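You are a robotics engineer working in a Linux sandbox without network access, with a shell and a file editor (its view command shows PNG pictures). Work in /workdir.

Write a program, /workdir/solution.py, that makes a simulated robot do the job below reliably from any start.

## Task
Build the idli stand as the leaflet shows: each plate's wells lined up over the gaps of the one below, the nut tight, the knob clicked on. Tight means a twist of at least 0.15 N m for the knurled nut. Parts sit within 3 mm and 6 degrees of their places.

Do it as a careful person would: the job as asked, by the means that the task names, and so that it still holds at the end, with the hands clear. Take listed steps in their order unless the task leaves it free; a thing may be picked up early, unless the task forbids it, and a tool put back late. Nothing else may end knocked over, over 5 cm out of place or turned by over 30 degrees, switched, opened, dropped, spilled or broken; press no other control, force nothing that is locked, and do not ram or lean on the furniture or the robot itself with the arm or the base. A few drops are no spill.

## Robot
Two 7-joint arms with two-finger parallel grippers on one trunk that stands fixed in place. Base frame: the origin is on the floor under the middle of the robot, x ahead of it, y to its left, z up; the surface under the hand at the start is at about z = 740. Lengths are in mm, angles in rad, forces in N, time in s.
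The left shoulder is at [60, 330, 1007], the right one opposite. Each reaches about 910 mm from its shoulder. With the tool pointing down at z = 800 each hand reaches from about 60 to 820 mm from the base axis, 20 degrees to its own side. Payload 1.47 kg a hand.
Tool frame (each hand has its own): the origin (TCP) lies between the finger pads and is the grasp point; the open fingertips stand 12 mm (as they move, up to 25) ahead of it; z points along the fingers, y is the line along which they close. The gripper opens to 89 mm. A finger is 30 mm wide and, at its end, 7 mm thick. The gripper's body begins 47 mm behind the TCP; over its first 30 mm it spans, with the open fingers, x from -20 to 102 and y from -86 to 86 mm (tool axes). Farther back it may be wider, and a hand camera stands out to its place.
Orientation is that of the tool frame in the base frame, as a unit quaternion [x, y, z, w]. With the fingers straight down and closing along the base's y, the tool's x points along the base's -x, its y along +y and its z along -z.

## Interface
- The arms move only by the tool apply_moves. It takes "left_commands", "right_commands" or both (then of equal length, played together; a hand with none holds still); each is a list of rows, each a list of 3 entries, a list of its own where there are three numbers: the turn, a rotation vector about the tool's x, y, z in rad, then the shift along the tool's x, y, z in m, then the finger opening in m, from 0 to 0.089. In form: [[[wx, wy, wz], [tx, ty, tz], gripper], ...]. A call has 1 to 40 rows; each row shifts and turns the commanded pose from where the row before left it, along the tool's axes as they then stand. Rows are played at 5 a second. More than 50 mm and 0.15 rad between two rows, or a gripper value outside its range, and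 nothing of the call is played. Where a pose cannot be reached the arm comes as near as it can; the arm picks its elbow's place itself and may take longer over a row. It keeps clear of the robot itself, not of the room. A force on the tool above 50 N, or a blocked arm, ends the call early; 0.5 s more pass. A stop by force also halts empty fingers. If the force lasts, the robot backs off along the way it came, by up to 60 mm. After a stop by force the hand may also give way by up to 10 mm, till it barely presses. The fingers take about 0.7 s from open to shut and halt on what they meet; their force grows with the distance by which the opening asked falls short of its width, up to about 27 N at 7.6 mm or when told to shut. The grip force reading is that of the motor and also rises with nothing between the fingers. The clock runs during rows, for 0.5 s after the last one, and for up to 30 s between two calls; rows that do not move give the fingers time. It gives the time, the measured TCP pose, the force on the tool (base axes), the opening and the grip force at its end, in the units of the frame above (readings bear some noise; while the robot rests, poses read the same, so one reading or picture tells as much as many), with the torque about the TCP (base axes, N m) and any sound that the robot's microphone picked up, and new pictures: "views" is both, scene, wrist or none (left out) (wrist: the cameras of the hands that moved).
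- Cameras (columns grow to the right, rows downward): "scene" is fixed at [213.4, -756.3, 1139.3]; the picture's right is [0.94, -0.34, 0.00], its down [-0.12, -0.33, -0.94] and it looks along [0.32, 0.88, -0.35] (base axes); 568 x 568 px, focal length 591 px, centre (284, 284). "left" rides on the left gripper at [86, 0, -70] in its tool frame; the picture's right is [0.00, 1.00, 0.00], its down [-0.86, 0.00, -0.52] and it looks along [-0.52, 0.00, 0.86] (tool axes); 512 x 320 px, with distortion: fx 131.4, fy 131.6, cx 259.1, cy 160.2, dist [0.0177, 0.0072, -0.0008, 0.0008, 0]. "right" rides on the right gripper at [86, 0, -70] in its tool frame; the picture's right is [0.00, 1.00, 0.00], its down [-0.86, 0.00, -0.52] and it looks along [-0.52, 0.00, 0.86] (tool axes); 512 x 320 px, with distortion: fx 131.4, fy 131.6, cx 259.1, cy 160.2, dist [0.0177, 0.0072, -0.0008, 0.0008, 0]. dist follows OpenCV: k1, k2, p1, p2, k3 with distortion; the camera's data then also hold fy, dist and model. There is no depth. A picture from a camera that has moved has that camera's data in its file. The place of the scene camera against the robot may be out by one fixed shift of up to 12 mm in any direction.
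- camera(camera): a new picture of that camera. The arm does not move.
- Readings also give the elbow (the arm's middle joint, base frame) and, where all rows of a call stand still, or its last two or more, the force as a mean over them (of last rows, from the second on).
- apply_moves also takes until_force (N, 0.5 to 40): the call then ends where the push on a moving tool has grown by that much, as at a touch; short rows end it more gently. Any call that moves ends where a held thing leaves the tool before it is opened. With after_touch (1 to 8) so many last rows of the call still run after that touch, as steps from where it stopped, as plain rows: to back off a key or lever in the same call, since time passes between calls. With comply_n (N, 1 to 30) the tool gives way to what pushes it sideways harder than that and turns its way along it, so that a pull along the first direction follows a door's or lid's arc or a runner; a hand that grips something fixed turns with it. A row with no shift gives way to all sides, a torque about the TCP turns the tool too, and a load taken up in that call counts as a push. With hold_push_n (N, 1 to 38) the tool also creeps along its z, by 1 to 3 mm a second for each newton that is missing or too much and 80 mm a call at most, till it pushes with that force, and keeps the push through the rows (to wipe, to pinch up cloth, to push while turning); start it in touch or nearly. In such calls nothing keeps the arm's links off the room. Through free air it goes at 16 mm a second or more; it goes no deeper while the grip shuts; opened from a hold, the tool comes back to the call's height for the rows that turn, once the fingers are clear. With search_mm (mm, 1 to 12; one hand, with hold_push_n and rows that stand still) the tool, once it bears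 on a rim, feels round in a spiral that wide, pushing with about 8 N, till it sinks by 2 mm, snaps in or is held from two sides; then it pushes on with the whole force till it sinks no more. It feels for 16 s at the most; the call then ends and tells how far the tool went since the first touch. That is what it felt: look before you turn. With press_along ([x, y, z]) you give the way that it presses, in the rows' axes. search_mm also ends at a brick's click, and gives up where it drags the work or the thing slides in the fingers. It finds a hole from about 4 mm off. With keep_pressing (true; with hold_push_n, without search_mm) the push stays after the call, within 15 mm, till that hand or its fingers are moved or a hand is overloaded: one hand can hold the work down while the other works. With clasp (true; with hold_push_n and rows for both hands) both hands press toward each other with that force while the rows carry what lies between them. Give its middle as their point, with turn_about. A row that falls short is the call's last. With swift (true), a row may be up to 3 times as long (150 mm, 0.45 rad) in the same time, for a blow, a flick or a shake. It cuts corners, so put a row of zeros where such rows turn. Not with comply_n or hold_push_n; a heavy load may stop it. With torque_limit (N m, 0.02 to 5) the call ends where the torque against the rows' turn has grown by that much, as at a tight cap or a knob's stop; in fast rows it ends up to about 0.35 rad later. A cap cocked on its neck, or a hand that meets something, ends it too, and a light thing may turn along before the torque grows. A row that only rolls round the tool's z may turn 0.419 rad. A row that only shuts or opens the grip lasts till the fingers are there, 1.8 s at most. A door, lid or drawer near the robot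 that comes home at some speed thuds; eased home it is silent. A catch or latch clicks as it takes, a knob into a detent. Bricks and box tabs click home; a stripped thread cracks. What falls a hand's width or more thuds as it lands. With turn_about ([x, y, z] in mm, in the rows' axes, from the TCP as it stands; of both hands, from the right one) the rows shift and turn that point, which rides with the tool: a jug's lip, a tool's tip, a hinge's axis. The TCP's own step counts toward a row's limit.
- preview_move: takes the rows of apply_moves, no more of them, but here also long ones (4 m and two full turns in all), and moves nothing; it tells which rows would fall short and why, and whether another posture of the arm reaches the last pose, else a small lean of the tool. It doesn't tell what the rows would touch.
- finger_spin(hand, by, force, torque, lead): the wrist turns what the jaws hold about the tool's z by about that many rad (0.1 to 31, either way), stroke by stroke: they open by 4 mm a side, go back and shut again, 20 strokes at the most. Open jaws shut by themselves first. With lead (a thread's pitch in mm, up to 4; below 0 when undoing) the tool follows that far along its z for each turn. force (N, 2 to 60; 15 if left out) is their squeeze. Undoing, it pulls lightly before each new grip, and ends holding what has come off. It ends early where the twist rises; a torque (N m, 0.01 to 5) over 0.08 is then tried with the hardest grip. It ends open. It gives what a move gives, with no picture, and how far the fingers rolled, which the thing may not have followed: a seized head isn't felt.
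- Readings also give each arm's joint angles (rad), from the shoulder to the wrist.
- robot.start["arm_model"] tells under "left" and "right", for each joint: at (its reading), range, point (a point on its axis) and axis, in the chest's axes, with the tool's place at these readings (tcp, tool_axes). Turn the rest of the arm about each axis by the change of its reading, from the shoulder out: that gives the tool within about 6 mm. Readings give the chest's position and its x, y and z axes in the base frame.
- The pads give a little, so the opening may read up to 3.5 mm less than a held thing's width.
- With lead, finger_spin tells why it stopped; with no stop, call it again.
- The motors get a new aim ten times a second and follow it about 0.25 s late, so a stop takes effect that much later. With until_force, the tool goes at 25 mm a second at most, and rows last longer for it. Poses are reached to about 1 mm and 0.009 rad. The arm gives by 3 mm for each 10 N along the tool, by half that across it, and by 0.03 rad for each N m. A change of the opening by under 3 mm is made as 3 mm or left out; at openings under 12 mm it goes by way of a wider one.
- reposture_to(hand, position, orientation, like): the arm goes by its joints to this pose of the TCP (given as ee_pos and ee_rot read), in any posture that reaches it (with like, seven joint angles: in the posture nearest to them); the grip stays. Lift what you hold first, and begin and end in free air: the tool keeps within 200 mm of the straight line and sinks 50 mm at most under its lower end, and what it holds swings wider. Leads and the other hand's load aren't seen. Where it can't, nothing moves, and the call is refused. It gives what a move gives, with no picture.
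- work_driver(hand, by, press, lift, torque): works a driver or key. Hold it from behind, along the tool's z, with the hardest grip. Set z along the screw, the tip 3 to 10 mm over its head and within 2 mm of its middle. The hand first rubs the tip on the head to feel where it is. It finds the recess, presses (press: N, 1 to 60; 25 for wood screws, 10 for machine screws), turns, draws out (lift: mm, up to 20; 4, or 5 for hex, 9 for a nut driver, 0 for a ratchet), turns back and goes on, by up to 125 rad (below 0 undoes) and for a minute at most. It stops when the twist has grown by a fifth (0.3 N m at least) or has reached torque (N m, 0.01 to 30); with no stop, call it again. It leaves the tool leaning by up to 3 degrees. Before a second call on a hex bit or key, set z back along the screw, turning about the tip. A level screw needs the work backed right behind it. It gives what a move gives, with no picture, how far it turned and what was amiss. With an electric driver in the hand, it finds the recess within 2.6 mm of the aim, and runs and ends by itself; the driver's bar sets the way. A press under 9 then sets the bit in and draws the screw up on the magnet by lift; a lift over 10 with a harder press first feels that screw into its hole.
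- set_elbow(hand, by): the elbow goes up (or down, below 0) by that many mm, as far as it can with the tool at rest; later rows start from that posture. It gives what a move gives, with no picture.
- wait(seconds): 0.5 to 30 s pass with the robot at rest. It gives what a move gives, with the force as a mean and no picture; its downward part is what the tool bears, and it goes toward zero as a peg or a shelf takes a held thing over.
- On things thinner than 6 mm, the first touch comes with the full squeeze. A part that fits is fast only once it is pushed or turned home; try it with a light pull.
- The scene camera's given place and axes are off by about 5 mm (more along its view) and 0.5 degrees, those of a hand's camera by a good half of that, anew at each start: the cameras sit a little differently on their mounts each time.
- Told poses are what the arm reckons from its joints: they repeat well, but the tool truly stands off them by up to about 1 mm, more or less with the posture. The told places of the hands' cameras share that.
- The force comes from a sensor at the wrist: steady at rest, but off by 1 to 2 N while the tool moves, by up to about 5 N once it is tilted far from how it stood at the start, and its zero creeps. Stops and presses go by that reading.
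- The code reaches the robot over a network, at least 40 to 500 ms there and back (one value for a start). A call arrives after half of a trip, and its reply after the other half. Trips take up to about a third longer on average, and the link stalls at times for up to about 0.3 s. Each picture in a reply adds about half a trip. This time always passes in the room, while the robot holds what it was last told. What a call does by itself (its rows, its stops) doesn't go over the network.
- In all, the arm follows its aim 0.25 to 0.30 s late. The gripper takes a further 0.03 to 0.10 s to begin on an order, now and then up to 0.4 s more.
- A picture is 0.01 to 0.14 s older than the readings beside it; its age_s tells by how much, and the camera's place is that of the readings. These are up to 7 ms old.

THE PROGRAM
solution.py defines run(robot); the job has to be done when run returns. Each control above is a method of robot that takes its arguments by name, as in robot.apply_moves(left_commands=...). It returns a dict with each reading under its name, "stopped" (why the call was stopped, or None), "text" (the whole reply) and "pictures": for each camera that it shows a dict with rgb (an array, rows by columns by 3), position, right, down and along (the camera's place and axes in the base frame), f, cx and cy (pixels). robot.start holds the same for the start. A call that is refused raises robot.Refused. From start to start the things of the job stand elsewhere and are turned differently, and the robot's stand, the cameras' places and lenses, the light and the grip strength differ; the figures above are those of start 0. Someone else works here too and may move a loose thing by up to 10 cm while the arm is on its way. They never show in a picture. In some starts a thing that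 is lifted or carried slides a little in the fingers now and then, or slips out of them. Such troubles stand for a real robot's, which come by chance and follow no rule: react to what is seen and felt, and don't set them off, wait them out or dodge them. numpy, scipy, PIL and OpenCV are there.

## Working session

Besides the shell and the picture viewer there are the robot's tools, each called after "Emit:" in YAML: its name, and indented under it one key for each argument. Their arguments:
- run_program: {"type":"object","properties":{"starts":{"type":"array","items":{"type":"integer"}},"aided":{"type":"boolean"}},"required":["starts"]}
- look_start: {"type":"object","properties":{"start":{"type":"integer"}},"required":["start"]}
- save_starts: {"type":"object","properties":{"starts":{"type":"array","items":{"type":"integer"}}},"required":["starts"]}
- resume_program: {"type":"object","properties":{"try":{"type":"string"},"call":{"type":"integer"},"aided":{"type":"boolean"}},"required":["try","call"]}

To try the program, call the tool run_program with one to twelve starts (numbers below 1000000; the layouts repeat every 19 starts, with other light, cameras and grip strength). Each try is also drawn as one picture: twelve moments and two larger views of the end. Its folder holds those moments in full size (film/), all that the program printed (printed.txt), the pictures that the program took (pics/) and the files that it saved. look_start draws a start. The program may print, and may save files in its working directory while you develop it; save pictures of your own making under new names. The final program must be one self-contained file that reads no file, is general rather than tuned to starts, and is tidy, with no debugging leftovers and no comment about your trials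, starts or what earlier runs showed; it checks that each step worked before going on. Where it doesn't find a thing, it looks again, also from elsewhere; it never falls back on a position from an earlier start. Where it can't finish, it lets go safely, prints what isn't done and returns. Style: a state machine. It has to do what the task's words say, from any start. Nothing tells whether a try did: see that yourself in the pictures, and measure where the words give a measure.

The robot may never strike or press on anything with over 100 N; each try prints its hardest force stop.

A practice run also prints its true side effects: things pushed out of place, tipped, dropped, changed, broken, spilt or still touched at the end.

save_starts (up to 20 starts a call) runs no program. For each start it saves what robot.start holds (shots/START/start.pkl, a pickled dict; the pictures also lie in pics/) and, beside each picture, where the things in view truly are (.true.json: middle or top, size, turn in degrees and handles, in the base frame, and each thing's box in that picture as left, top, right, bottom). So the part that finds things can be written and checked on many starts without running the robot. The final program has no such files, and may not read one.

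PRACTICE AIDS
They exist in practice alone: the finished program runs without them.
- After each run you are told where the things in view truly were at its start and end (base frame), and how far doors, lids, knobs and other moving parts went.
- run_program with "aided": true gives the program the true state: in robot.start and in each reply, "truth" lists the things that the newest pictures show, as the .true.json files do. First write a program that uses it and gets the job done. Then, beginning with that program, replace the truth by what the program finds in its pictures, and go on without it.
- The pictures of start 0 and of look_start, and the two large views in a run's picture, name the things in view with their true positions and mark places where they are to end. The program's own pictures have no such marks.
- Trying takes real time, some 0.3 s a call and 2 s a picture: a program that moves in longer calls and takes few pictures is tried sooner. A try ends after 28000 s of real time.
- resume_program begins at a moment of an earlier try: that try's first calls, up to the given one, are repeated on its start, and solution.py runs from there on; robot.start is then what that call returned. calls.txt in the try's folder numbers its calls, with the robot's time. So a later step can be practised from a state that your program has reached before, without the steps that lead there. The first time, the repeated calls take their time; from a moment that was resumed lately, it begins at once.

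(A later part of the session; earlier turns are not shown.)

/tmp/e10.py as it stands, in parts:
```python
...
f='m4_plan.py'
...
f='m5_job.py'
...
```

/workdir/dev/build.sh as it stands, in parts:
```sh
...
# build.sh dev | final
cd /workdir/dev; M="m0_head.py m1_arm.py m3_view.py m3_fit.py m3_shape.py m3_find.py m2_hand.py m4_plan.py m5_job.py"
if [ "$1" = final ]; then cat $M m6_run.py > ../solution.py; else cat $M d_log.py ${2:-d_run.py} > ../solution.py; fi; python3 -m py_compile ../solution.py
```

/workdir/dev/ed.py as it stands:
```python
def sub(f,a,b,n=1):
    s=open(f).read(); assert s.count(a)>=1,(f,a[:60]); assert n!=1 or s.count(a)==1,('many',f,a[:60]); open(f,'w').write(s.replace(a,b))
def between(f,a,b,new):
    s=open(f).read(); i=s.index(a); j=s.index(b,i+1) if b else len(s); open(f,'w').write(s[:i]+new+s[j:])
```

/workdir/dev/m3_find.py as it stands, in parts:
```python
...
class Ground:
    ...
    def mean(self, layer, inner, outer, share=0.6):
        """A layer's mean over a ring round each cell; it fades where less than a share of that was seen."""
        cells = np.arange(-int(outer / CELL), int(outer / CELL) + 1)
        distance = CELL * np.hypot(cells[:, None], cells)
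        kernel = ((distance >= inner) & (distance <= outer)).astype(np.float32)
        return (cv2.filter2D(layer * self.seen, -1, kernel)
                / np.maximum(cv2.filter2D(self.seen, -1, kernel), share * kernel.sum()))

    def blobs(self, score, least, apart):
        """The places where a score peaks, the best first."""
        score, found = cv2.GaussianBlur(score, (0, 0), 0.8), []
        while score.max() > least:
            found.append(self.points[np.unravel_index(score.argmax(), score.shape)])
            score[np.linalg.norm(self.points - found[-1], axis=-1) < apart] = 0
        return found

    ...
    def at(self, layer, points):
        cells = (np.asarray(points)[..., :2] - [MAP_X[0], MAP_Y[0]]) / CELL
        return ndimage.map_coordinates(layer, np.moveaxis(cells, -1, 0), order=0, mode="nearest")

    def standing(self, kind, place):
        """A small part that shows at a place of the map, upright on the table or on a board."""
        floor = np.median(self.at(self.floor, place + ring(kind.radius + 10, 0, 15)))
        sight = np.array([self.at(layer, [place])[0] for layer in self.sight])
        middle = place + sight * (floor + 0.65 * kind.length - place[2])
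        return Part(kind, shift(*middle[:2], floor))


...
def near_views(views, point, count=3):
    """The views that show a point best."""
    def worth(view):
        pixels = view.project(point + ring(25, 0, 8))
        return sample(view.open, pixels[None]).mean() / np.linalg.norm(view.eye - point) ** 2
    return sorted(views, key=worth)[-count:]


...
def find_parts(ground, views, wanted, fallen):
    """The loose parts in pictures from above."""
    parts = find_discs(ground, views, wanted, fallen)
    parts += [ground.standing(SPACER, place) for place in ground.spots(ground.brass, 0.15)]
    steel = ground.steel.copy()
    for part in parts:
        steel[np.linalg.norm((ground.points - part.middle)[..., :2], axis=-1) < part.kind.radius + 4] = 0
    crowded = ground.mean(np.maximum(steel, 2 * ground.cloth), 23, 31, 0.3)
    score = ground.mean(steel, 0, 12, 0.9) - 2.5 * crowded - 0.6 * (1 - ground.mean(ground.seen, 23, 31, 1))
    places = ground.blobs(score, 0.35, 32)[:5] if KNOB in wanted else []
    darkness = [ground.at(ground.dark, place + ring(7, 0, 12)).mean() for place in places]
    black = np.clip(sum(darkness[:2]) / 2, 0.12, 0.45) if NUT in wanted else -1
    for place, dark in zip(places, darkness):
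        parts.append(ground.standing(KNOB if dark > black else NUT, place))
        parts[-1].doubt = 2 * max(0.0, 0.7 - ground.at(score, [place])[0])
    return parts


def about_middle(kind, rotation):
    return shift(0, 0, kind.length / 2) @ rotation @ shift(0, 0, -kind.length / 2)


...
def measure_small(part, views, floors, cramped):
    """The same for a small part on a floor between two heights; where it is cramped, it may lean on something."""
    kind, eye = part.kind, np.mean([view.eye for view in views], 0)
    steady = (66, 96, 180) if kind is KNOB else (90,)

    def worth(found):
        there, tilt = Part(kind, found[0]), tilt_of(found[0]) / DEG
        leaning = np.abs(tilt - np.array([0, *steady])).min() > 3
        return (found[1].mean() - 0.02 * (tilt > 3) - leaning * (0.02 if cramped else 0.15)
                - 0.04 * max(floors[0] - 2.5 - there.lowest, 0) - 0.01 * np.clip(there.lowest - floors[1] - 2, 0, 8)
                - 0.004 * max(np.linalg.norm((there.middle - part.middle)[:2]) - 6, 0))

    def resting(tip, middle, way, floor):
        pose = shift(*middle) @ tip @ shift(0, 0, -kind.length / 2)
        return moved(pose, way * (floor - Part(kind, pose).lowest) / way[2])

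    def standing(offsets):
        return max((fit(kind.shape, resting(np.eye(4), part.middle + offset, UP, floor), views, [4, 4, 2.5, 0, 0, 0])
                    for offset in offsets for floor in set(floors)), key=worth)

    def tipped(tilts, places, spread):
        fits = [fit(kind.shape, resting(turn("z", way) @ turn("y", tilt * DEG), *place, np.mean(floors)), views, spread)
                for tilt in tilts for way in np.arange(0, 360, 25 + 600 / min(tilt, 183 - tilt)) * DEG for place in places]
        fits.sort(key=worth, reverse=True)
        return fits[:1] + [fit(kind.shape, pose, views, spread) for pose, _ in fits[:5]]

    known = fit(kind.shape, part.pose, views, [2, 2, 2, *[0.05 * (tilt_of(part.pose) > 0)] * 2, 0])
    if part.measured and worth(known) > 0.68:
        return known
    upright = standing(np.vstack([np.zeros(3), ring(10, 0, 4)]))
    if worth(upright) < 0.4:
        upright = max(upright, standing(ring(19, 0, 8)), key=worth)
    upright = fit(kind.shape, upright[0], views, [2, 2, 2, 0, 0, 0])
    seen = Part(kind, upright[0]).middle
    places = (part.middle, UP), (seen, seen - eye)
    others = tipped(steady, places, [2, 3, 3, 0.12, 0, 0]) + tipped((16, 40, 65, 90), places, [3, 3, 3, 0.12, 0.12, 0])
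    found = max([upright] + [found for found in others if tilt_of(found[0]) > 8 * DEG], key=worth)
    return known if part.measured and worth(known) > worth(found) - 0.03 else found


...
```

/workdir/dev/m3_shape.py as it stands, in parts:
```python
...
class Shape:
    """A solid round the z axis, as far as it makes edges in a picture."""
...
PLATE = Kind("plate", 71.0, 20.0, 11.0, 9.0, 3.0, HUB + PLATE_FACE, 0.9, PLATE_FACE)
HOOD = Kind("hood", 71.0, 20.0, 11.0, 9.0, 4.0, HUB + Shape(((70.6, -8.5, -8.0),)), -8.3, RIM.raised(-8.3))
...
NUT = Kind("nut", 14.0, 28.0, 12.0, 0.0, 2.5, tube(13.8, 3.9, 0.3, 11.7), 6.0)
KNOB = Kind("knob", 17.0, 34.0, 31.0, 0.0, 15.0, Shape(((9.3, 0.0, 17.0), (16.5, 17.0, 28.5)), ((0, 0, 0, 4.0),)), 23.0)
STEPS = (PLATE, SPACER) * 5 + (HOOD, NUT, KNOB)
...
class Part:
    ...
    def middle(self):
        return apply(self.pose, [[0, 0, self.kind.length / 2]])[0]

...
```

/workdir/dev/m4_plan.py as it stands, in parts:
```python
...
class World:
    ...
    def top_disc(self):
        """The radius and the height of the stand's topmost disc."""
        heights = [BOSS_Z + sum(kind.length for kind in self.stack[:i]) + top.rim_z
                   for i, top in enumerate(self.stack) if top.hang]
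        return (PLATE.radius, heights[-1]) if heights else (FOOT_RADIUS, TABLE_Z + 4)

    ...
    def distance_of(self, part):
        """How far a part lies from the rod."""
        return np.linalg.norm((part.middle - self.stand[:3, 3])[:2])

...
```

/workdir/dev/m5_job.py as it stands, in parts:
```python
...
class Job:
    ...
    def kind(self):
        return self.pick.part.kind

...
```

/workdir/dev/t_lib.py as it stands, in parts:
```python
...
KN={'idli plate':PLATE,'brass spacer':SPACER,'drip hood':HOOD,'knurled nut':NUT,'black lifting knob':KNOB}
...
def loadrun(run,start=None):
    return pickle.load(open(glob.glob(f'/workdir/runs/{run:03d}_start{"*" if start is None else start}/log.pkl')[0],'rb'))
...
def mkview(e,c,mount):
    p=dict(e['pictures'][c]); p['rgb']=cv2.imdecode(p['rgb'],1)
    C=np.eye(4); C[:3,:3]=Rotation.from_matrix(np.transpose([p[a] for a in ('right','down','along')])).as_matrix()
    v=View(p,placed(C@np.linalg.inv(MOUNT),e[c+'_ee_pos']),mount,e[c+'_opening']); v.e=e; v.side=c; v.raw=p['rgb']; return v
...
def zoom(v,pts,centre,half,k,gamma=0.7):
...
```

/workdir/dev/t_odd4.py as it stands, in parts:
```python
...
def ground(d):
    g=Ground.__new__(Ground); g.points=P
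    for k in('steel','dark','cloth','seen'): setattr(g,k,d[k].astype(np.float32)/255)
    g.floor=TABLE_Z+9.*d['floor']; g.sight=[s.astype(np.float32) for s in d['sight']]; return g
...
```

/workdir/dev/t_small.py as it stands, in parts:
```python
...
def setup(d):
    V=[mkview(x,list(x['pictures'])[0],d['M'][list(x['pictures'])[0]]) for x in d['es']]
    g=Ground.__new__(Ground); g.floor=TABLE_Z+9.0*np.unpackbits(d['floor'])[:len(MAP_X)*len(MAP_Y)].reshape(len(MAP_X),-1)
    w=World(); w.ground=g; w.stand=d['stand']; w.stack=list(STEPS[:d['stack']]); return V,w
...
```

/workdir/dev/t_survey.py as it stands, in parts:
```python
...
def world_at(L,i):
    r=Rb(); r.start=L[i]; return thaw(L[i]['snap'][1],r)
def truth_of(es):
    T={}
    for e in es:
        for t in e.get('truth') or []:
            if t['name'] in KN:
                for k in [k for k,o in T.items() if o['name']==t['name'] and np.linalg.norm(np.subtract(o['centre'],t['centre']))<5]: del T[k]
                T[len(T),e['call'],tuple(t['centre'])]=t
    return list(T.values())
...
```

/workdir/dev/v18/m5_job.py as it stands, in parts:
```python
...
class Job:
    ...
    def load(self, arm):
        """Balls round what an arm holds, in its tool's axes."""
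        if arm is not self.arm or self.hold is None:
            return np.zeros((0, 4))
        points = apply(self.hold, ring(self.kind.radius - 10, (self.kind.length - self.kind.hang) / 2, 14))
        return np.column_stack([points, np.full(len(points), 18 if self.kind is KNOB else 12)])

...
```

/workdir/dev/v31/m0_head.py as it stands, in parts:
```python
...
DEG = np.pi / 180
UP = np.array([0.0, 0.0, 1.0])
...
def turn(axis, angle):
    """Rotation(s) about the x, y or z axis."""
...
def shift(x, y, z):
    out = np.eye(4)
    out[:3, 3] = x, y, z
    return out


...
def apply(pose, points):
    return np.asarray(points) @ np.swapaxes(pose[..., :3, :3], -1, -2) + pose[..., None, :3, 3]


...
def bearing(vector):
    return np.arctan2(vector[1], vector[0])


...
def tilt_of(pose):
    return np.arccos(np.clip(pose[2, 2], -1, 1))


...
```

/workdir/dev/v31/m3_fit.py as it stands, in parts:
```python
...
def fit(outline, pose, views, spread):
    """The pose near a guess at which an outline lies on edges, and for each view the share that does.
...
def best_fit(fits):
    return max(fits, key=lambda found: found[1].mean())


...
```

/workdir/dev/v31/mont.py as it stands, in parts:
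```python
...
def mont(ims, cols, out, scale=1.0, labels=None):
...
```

```bash
cd /workdir/dev; export OMP_NUM_THREADS=1; cat > /tmp/e1.py <<'E'
import sys; sys.path.insert(0,'.')
from ed import *
sub('m3_find.py','''        leaning = np.abs(tilt - np.array([0, *steady])).min() > 3
        return (found[1].mean() - 0.02 * (tilt > 3) - leaning * (0.02 if cramped else 0.15)
''','''        leaning = tilt > 20 and np.abs(tilt - np.array(steady)).min() > 3
        return (found[1].mean() - 0.025 * (tilt > 3) - leaning * (0.02 if cramped else 0.2)
''')
sub('m3_find.py',"worth(known) > worth(found) - 0.03","worth(known) > worth(found) - 0.1")
E
python3 /tmp/e1.py; (python3 t_small.py 0 2 > /tmp/a0 & python3 t_small.py 1 2 > /tmp/a1; wait); cat /tmp/a0 /tmp/a1 | grep -v "167 .* nut knob" | cut -c1-170
```

```text
BAD 25 118 192 spacer spacer [586.0, 148.0, 799.0] guess [ 2. -0. -4.] err [ 1.8 -8.1 -5.1] tilt 0/1 [83. 79.]
BAD 25 122 119 spacer spacer [645.0, -26.0, 760.0] guess [-0.  1. -4.] err [-0.   0.2 -2.7] tilt 19/40 [47. 57.]
BAD 25 124 658 spacer spacer [779.0, 107.0, 749.0] guess [-1. -1. -2.] err [ 2.  -3.9 -1.8] tilt 87/90 [80. 72.]
BAD 25 125 396 spacer spacer [608.0, 156.0, 824.0] guess [-0.  2. -5.] err [ 4.   0.4 -7.6] tilt 67/94 [52. 67.]
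BAD 31 153 353 spacer spacer [554.0, -342.0, 755.0] guess [-2. -0.  0.] err [-0.7  0.1 -2.1] tilt 11/180 [67. 61.]
FALSE 31 155 635 nut spacer [632.0, 64.0, 855.0] guess [-14.  21.  27.] err [-4.1  1.3 31.5] tilt 87/0 [43. 53.]
BAD 31 155 759 nut nut [539.0, -125.0, 762.0] guess [ 0. -1. -5.] err [-2.8 -2.6 -0.6] tilt 90/90 [52. 47.]
BAD 31 155 1025 nut nut [539.0, -125.0, 762.0] guess [-0.  1. -1.] err [ 0.1  3.  -8.9] tilt 0/90 [51. 55.]
BAD 31 155 1041 nut nut [539.0, -125.0, 762.0] guess [ 0. -1. -4.] err [ 2.  -3.1 -6.1] tilt 80/90 [66. 59.]
BAD 31 155 1111 nut nut [539.0, -125.0, 762.0] guess [-1.  1. -1.] err [ 0.4  3.2 -9.5] tilt 0/90 [51. 54.]
BAD 31 156 767 knob knob [487.0, -67.0, 764.0] guess [-1. -2. -2.] err [ 2.7  2.2 -1.9] tilt 65/66 [80. 80.]
BAD 31 161 356 spacer spacer [620.0, 496.0, 751.0] guess [ 1. 10. -9.] err [ 2.4 -2.8 -2.8] tilt 90/43 [69. 63.]
FALSE 31 163 446 nut spacer [615.0, 107.0, 879.0] guess [-10.  30.   3.] err [-3.7  3.3  6.7] tilt 85/0 [40. 63.]
{'BAD': 11, 'ok': 124, 'FALSE': 11, 'none': 3} 2.5s each
BAD 21 99 336 spacer spacer [672.0, 535.0, 755.0] guess [ 5. 15. -8.] err [ 1.5 -1.4 -1.3] tilt 90/0 [63. 53.]
FALSE 25 117 274 spacer spacer [708.0, 495.0, 755.0] guess [  7. -33.   0.] err [ 4.7 -5.7 -7.5] tilt 0/0 [71. 27.]
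FALSE 25 121 308 spacer spacer [666.0, 328.0, 759.0] guess [-21. -26.  -4.] err [  4.8 -12.8  -1.5] tilt 88/0 [57. 39.]
BAD 25 125 404 spacer spacer [610.0, 130.0, 822.0] guess [12. 27. -6.] err [ -1.9  13.8 -10.1] tilt 86/96 [71. 66.]
BAD 25 125 484 spacer spacer [610.0, 130.0, 822.0] guess [ 0.  0. -3.] err [12.6 -4.1 -9.3] tilt 90/96 [65. 68.]
BAD 29 151 665 spacer spacer [563.0, 33.0, 749.0] guess [-2.  1. -2.] err [-2.3 -2.8 -0.7] tilt 89/90 [76. 73.]
BAD 31 153 361 spacer spacer [554.0, -342.0, 755.0] guess [-0.  0. -1.] err [-0.7  0.  -1.6] tilt 11/180 [66. 64.]
BAD 31 154 237 spacer spacer [714.0, 605.0, 755.0] guess [-2.  2.  0.] err [ 1.9 -0.2  2.6] tilt 0/0 [79. 84.]
BAD 31 155 698 nut nut [539.0, -125.0, 762.0] guess [ -0.   6. -13.] err [-2.5  2.9 -0.6] tilt 76/90 [54. 56.]
BAD 31 155 754 nut nut [539.0, -125.0, 762.0] guess [-1.  1. -2.] err [ 0.5  0.9 -3.7] tilt 13/90 [52. 53.]
BAD 31 155 839 nut nut [539.0, -125.0, 762.0] guess [-2.  2. -3.] err [ -1.5   6.8 -10.1] tilt 77/90 [70. 75.]
BAD 31 155 909 nut nut [539.0, -125.0, 762.0] guess [-0.  1. -1.] err [ 0.6  3.4 -9.6] tilt 0/90 [51. 49.]
BAD 31 161 290 spacer spacer [620.0, 496.0, 751.0] guess [ 0. -2. -4.] err [-1.1  3.2 -2.6] tilt 44/43 [77. 80.]
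{'none': 4, 'FALSE': 10, 'BAD': 11, 'ok': 123} 2.6s each
```

```bash
cd /workdir/dev; export OMP_NUM_THREADS=1; cat > /tmp/t.py <<'E'
import sys; sys.path.insert(0,'.')
from t_small import *
ims=[];lab=[]
for d in D:
    if d['id'][:2]!=(31,155) or d['id'][2]<660: continue
    V,w=setup(d); P,sh=fit(NUT.shape,d['pose'],V,[2,2,2,.05,.05,0])
    best=best_fit(fit(NUT.shape,shift(539,-125,762)@turn('z',a*DEG)@turn('y',np.pi/2)@shift(0,0,-6),V,[1,1.5,1.5,.06,0,0]) for a in range(0,180,10))
    print(d['id'],'prior tilt %.0f yaw %.0f'%(tilt_of(d['pose'])/DEG,bearing(d['pose'][:3,2])/DEG%180),sh,'best yaw %.0f'%(bearing(best[0][:3,2])/DEG%180),best[1],Part(NUT,best[0]).middle-[539,-125,762],'dist %.0f'%np.linalg.norm(V[0].eye-[539,-125,762]))
    if d['id'][2] in(667,683,748,909,1025,1111):
      for v in V:
        pts=apply(best[0],NUT.shape(apply(np.linalg.inv(best[0]),[v.eye])[0])[0])
        ims.append(zoom(v,np.zeros((0,3)),d['t']['centre'],20,6,1.6)); lab.append('%d'%d['id'][2])
        ims.append(zoom(v,pts,d['t']['centre'],20,6,1.6)); lab.append('')
mont(ims,8,'/tmp/m.png',labels=lab)
E
python3 /tmp/t.py
```

```text
(31, 155, 667) prior tilt 0 yaw 120 [0.48 0.41] best yaw 121 [0.76 0.65] [ 0.86 -0.82  0.11] dist 154
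(31, 155, 677) prior tilt 90 yaw 121 [0.5  0.56] best yaw 21 [0.5  0.55] [-5.41  0.41 -0.07] dist 241
(31, 155, 683) prior tilt 24 yaw 172 [0.37 0.29] best yaw 122 [0.57 0.67] [-0.23  0.28 -0.9 ] dist 177
(31, 155, 689) prior tilt 90 yaw 122 [0.5  0.57] best yaw 120 [0.47 0.55] [ 0.28 -0.54 -1.09] dist 242
(31, 155, 698) prior tilt 67 yaw 128 [0.43 0.36] best yaw 119 [0.46 0.59] [-0.99  0.3  -0.27] dist 203
(31, 155, 748) prior tilt 0 yaw 0 [0.3  0.43] best yaw 119 [0.61 0.67] [-0.49  1.29 -1.66] dist 160
(31, 155, 754) prior tilt 91 yaw 119 [0.52 0.53] best yaw 38 [0.5  0.52] [-4.25 -1.36 -1.34] dist 241
(31, 155, 759) prior tilt 96 yaw 118 [0.56 0.63] best yaw 121 [0.42 0.54] [2.41 0.38 0.06] dist 215
(31, 155, 821) prior tilt 0 yaw 0 [0.23 0.53] best yaw 119 [0.56 0.69] [-0.59  1.21 -1.21] dist 158
(31, 155, 829) prior tilt 88 yaw 118 [0.65 0.69] best yaw 121 [0.65 0.69] [-1.29  1.   -1.22] dist 233
(31, 155, 839) prior tilt 84 yaw 121 [0.4  0.56] best yaw 36 [0.5  0.46] [-4.03 -1.76 -2.37] dist 227
(31, 155, 903) prior tilt 0 yaw 0 [0.33 0.45] best yaw 118 [0.58 0.65] [-0.42  1.21 -1.26] dist 161
(31, 155, 909) prior tilt 87 yaw 118 [0.51 0.5 ] best yaw 37 [0.53 0.52] [-4.07 -1.39 -1.48] dist 239
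(31, 155, 964) prior tilt 0 yaw 0 [0.32 0.32] best yaw 0 [0. 0.] [0. 0. 0.] dist 218
(31, 155, 1019) prior tilt 0 yaw 0 [0.29 0.51] best yaw 119 [0.59 0.64] [-0.4   1.09 -1.33] dist 159
(31, 155, 1025) prior tilt 87 yaw 119 [0.55 0.59] best yaw 38 [0.53 0.51] [-4.03 -1.47 -1.71] dist 239
(31, 155, 1033) prior tilt 110 yaw 125 [0.58 0.3 ] best yaw 123 [0.6  0.66] [ 0.26  0.04 -1.85] dist 182
(31, 155, 1041) prior tilt 91 yaw 121 [0.66 0.59] best yaw 116 [0.5  0.41] [-2.26 -1.67 -0.52] dist 220
(31, 155, 1105) prior tilt 0 yaw 0 [0.23 0.54] best yaw 118 [0.58 0.67] [-0.5   1.02 -1.37] dist 158
(31, 155, 1111) prior tilt 87 yaw 118 [0.55 0.56] best yaw 121 [0.51 0.51] [ 0.43 -0.5  -1.64] dist 238
```

View /tmp/m.png

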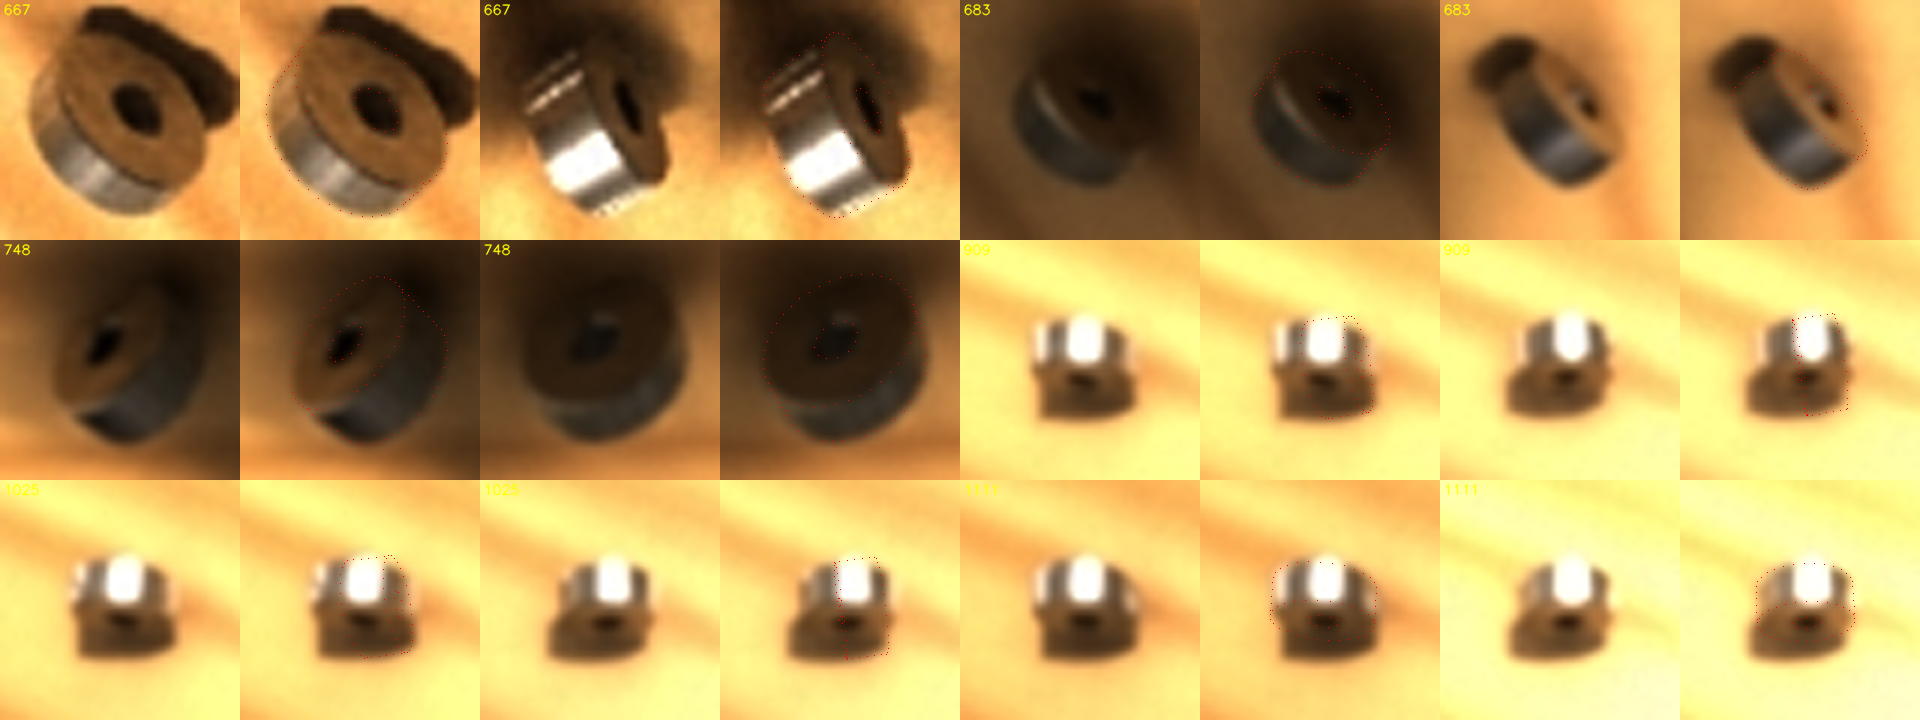

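```bash
cd /workdir/dev; export OMP_NUM_THREADS=1; cat > /tmp/e1.py <<'E'
import sys; sys.path.insert(0,'.')
from ed import *
sub('m3_find.py','''    steady = (66, 96, 180) if kind is KNOB else (90,)

    def worth(found):
        there, tilt = Part(kind, found[0]), tilt_of(found[0]) / DEG
        leaning = tilt > 20 and np.abs(tilt - np.array(steady)).min() > 3
        return (found[1].mean() - 0.025 * (tilt > 3) - leaning * (0.02 if cramped else 0.2)
''','''    steady = (66, 96, 180) if kind is KNOB else (90,)

    def leans(pose):
        return np.abs(tilt_of(pose) / DEG - np.array([0, *steady])).min() > 1.5

    def worth(found):
        there, tilt = Part(kind, found[0]), tilt_of(found[0])
        unlikely = 0.025 * (tilt > 3 * DEG) + (tilt > 20 * DEG and leans(found[0])) * (0.02 if cramped else 0.2)
        return (found[1].mean() - unlikely
''')
sub('m3_find.py',"[2, 2, 2, *[0.05 * (tilt_of(part.pose) > 0)] * 2, 0])\n    if part.measured and worth","[2, 2, 2, 0.05 * (part.lying or leans(part.pose)), 0.05 * leans(part.pose), 0])\n    if part.measured and worth")
sub('m3_find.py',"    others = tipped(steady, places, [2, 3, 3, 0.12, 0, 0]) + tipped((16, 40, 65, 90), places, [3, 3, 3, 0.12, 0.12, 0])\n",
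"""    others = tipped((16, 40, 65, 90), places, [3, 3, 3, 0.12, 0.12, 0])
    for tilt in steady:
        others += tipped([tilt], places, [2, 3, 3, 0.12 * (tilt < 180), 0, 0])
""")
between('m3_find.py','    crowded = ground.mean(np.maximum(steel','def about_middle','''    crowded = ground.mean(np.maximum(steel, 2 * ground.cloth), 23, 31, 0.3)
    score = ground.mean(steel, 0, 8) - 2.5 * crowded - 0.3 * (1 - ground.mean(ground.seen, 23, 31, 1))
    places = ground.blobs(score, 0.3, 32)[:5] if KNOB in wanted else []
    bulks = [ground.at(ground.mean(steel + 1.5 * ground.dark, 0, 18), [place])[0] for place in places]
    black = np.clip(sum(bulks[:2]) / 2, 0.9, 1.35) if NUT in wanted else -1
    for place, bulk in zip(places, bulks):
        parts.append(ground.standing(KNOB if bulk > black else NUT, place))
        parts[-1].doubt = 2.5 * max(0.0, 0.75 - ground.at(score, [place])[0])
    return parts


''')
E
python3 /tmp/e1.py; cat > /tmp/t.py <<'E'
import sys; sys.path.insert(0,'.')
from t_odd4 import *
R={'nut':[],'knob':[]}
for d in D:
    g=ground(d); find_discs_=find_discs
    import t_lib
    t_lib.find_discs=lambda *a:[Part(PLATE if n=='plate' else HOOD,shift(*m-5.5*UP)) for n,m,r in d['parts'] if n in('plate','hood')]
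    g.brass=g.steel*0
    ps=t_lib.find_parts(g,[],STEPS[d['n']:],[]); ps=[p for p in ps if p.kind in(NUT,KNOB)]
    for t in d['T']:
        k=KN[t['name']]
        if t['centre'][2]>800 or t['centre'][2]<700: continue
        c=sorted([p for p in ps if p.kind is k],key=lambda p:p.doubt)
        if not c or np.linalg.norm((c[0].middle-t['centre'])[:2])>15: print(d['st'],d['i'],k.name,t['centre'],[(p.kind.name,p.middle.round(),round(float(p.doubt),1)) for p in ps])
        else: R[k.name].append([*(c[0].middle-t['centre'])[:2],g.at(g.mean(g.steel+1.5*g.dark,0,18),[c[0].middle])[0],c[0].doubt])
for k,r in R.items(): print(k,len(r),np.percentile(r,[0,5,50,95,100],axis=0))
E
python3 /tmp/t.py;  (HARD=1 python3 t_small.py 0 2 > /tmp/a0 & HARD=1 python3 t_small.py 1 2 > /tmp/a1; wait); cat /tmp/a0 /tmp/a1 | grep -v "167 .* nut knob" | cut -c1-170 | grep -E "nut|knob|ok"
```

```text
144 0 knob [728.0, -293.0, 764.0] [('nut', array([743., -43., 755.]), 0.0), ('knob', array([ 737., -308.,  756.]), 0.0), ('nut', array([ 653., -106.,  746.]), 1.0)]
144 85 knob [728.0, -293.0, 764.0] [('nut', array([743., -43., 755.]), 0.0), ('knob', array([ 735., -308.,  756.]), 0.3)]
144 327 knob [728.0, -293.0, 764.0] [('nut', array([743., -43., 755.]), 0.0), ('knob', array([ 735., -308.,  756.]), 0.3)]
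144 464 knob [728.0, -293.0, 764.0] [('nut', array([740., -43., 755.]), 0.0), ('knob', array([ 738., -310.,  756.]), 0.2)]
144 720 knob [728.0, -293.0, 764.0] [('knob', array([ 735., -308.,  756.]), 0.4), ('knob', array([672.,   7., 756.]), 0.5), ('knob', array([641., -45., 764.]), 0.6), ('knob', array([797., -30., 756.]), 0.9)]
144 774 knob [728.0, -293.0, 764.0] [('knob', array([ 737., -306.,  756.]), 0.0)]
144 828 knob [728.0, -293.0, 764.0] [('knob', array([ 742., -309.,  756.]), 0.0)]
144 879 knob [728.0, -293.0, 764.0] [('knob', array([ 738., -308.,  756.]), 0.2), ('knob', array([643., -45., 764.]), 0.4)]
nut 73 [[-4.15 -2.7   0.27  0.  ]
 [-2.45 -2.51  0.32  0.  ]
 [ 0.05 -0.02  0.62  0.  ]
 [ 3.43  2.7   1.06  0.33]
 [ 5.36  4.92  1.19  0.68]]
knob 82 [[ -5.87 -10.4    1.04   0.  ]
 [ -3.26  -8.92   1.16   0.  ]
 [  0.34  -0.64   1.46   0.  ]
 [  4.61   2.67   1.84   0.  ]
 [  8.12   5.89   1.94   0.38]]
FALSE 31 155 635 nut spacer [632.0, 64.0, 855.0] guess [-14.  21.  27.] err [-4.1  1.3 31.5] tilt 87/0 [43. 53.]
BAD 31 155 759 nut nut [539.0, -125.0, 762.0] guess [ 0. -1. -5.] err [-2.8 -2.6 -0.6] tilt 90/90 [52. 47.]
BAD 31 155 1025 nut nut [539.0, -125.0, 762.0] guess [-0.  1. -1.] err [ 0.1  3.  -8.9] tilt 0/90 [51. 55.]
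BAD 31 155 1041 nut nut [539.0, -125.0, 762.0] guess [ 0. -1. -4.] err [ 2.6 -3.3 -7.8] tilt 79/90 [66. 62.]
BAD 31 155 1111 nut nut [539.0, -125.0, 762.0] guess [-1.  1. -1.] err [ 0.4  3.2 -9.5] tilt 0/90 [51. 54.]
BAD 31 156 767 knob knob [487.0, -67.0, 764.0] guess [-1. -2. -2.] err [ 2.7  2.2 -1.9] tilt 65/66 [80. 80.]
FALSE 31 163 446 nut spacer [615.0, 107.0, 879.0] guess [-10.  30.   3.] err [-3.7  3.3  6.7] tilt 85/0 [40. 63.]
{'BAD': 10, 'none': 3, 'ok': 80, 'FALSE': 11} 2.6s each
BAD 31 155 698 nut nut [539.0, -125.0, 762.0] guess [ -0.   6. -13.] err [-2.5  2.9 -0.6] tilt 76/90 [54. 56.]
BAD 31 155 839 nut nut [539.0, -125.0, 762.0] guess [-2.  2. -3.] err [ -1.5   6.8 -10.1] tilt 77/90 [70. 75.]
BAD 31 155 909 nut nut [539.0, -125.0, 762.0] guess [-0.  1. -1.] err [ 0.6  3.4 -9.6] tilt 0/90 [51. 49.]
{'ok': 88, 'none': 4, 'BAD': 10, 'FALSE': 10} 2.5s each
```

```bash
cd /workdir/dev; export OMP_NUM_THREADS=1; cat > /tmp/t.py <<'E'
import sys; sys.path.insert(0,'.')
from t_survey import *
CASES=pickle.load(open('/tmp/oddcases.pkl','rb')); cur=None; cnt={}
face=Shape(circles=((0,0,11.7,13.8),(0,0,11.7,3.9)))
for run,st,i,j in CASES:
    if cur!=(run,st): cur=(run,st); L=loadrun(run,st)
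    cnt[st]=cnt.get(st,0)+1
    if cnt[st]>2 and st!=154: continue
    M=L[0]['mounts']; es=L[i+1:j]; V=[mkview(e,s,M[s]) for e in es for s in e.get('pictures',{}) if s!='scene']; w=world_at(L,i).world; T=truth_of(es)
    t=[t for t in T if 'nut' in t['name']][0]; t0=time.time()
    close=near_views(V,w.stand[:3,3]+w.seat_z*UP,5); out=[]
    for shape in (face,NUT.shape):
        F=[fit(shape,w.stand@turn('z',a)@shift(far,0,w.top_disc[1]+6-far/8)@turn('y',10*DEG),close,[6,6,3,.08,.08,0]) for far,n in((32,8),(56,14)) for a in np.arange(n)*2*np.pi/n]
        F=[f for f in F if 16<w.distance_of(Part(NUT,f[0]))<74]
        P,sh=best_fit(F); out.append('%s r%.0f t%.0f %s %.0f'%(Part(NUT,P).middle.round(),w.distance_of(Part(NUT,P)),tilt_of(P)/DEG,(100*sh).round(),100*sh.mean()))
    print(st,i,t['centre'],w.stand[:2,3].round(),*out,'%.1fs'%(time.time()-t0),flush=True)
E
python3 /tmp/t.py
```

```text
155 443 [796.0, 321.0, 753.0] [633.  66.] [592. 121. 880.] r69 t10 [13.  7. 38. 26.  7.] 18 [639.  42. 887.] r25 t11 [14. 12. 19. 18. 22.] 17 2.1s
155 506 [796.0, 321.0, 753.0] [634.  65.] [682.  11. 883.] r73 t10 [32. 24. 21.  7.  9.] 19 [682.  18. 877.] r67 t17 [34. 16. 15.  9. 13.] 17 1.9s
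162 412 [647.0, -67.0, 754.0] [661.   6.] [596.  28. 879.] r69 t19 [36. 27.  8.  9.  9.] 18 [685.   6. 887.] r23 t3 [16. 20. 26.  9. 15.] 17 1.9s
162 468 [647.0, -67.0, 754.0] [661.   6.] [673.  75. 882.] r70 t13 [13. 27. 29. 13.  3.] 17 [646. -12. 887.] r23 t7 [20. 21. 23. 12. 10.] 17 1.9s
166 343 [796.0, 132.0, 753.0] [643. 165.] [708. 151. 884.] r66 t16 [12. 55. 10. 12.  9.] 20 [637. 139. 883.] r26 t9 [13.  9. 11. 27. 29.] 18 1.9s
166 393 [796.0, 132.0, 753.0] [642. 164.] [692. 218. 882.] r73 t18 [12. 22. 39. 10. 26.] 22 [600. 109. 880.] r70 t13 [31. 39.  4. 10.  9.] 19 1.9s
167 440 [497.0, 108.0, 751.0] [462. 209.] [512. 250. 886.] r64 t10 [ 8. 10. 19. 43. 26.] 21 [512. 249. 887.] r64 t11 [ 6.  9. 27. 37. 22.] 20 1.9s
167 489 [497.0, 108.0, 751.0] [460. 210.] [520. 250. 880.] r72 t21 [ 8. 16. 19. 38. 61.] 28 [520. 247. 879.] r71 t17 [ 6. 14. 11. 37. 42.] 22 1.9s
161 437 [513.0, 0.0, 753.0] [441.  67.] [372.  65. 885.] r69 t11 [13. 16. 30. 27. 27.] 23 [464.  63. 883.] r23 t1 [28. 25. 15.  8. 20.] 19 2.0s
163 381 [720.0, 0.0, 753.0] [617. 106.] [682. 120. 882.] r67 t12 [30.  9. 10. 13. 39.] 20 [576.  65. 878.] r58 t18 [ 5. 22. 18. 14. 25.] 17 1.9s
157 459 [493.0, 48.0, 746.0] [433. 101.] [497. 126. 884.] r69 t11 [43. 16. 37. 28. 11.] 27 [497. 127. 883.] r69 t10 [36. 14. 29. 28. 10.] 24 2.0s
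92 660 [699.0, -226.0, 753.0] [524. 109.] [559. 168. 883.] r68 t11 [ 0. 29. 39. 39.  0.] 21 [467.  97. 876.] r58 t10 [ 0. 22. 24. 32. 18.] 19 1.5s
92 703 [645.0, -52.0, 746.0] [524. 109.] [533.  35. 877.] r74 t8 [15. 25.  0. 27. 11.] 16 [461.  86. 876.] r67 t19 [53. 33.  0. 14.  0.] 20 1.5s
156 485 [739.0, -155.0, 746.0] [574. 115.] [637. 133. 884.] r65 t14 [10. 22. 35. 38. 15.] 24 [628. 145. 884.] r62 t15 [24. 13. 27. 34.  8.] 21 2.0s
156 550 [695.0, -125.0, 755.0] [572. 115.] [633. 146. 886.] r69 t13 [23. 22. 57. 22.  9.] 27 [634. 145. 886.] r69 t12 [17. 27. 47. 18.  6.] 23 1.9s
168 513 [578.0, -18.0, 755.0] [525. 113.] [576. 154. 884.] r66 t18 [26. 18. 18. 41. 28.] 26 [581.  72. 880.] r69 t17 [ 8. 25. 38. 20. 12.] 21 1.9s
168 570 [566.0, -17.0, 755.0] [525. 112.] [537.  44. 881.] r69 t12 [20. 12. 32. 32. 15.] 22 [590. 142. 880.] r72 t15 [35. 12. 16. 20. 35.] 24 1.8s
170 410 [567.0, -130.0, 755.0] [490.   6.] [553. -24. 884.] r70 t12 [28. 27. 15. 11. 16.] 20 [502. -15. 882.] r24 t8 [10. 29. 29. 11. 10.] 18 1.9s
170 623 [392.0, -170.0, 755.0] [489.   6.] [554.  29. 885.] r69 t12 [19. 26. 20. 15.  9.] 18 [501.  74. 882.] r70 t12 [ 3.  8. 37. 36.  7.] 18 1.8s
154 428 [644.0, 90.0, 755.0] [589. 222.] [517. 205. 882.] r74 t12 [16. 33. 11. 14. 25.] 20 [573. 203. 887.] r25 t6 [21. 14. 24. 14. 18.] 18 2.0s
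154 490 [646.0, 92.0, 755.0] [588. 220.] [543. 168. 885.] r69 t8 [15. 16. 27. 29.  7.] 19 [545. 167. 877.] r68 t13 [ 3. 14. 39. 35.  6.] 20 2.0s
154 567 [609.0, 167.0, 880.0] [587. 220.] [608. 166. 880.] r58 t16 [47. 63. 72. 65. 40.] 57 [608. 166. 879.] r58 t15 [44. 66. 66. 64. 44.] 57 2.3s
154 625 [609.0, 167.0, 880.0] [588. 219.] [608. 166. 880.] r57 t16 [45. 73. 62. 40. 64.] 57 [608. 166. 880.] r57 t16 [40. 71. 62. 46. 63.] 56 1.9s
154 671 [609.0, 167.0, 880.0] [587. 220.] [608. 166. 879.] r58 t15 [51. 71. 65. 67. 40.] 59 [608. 166. 879.] r58 t16 [44. 68. 67. 65. 46.] 58 2.2s
```

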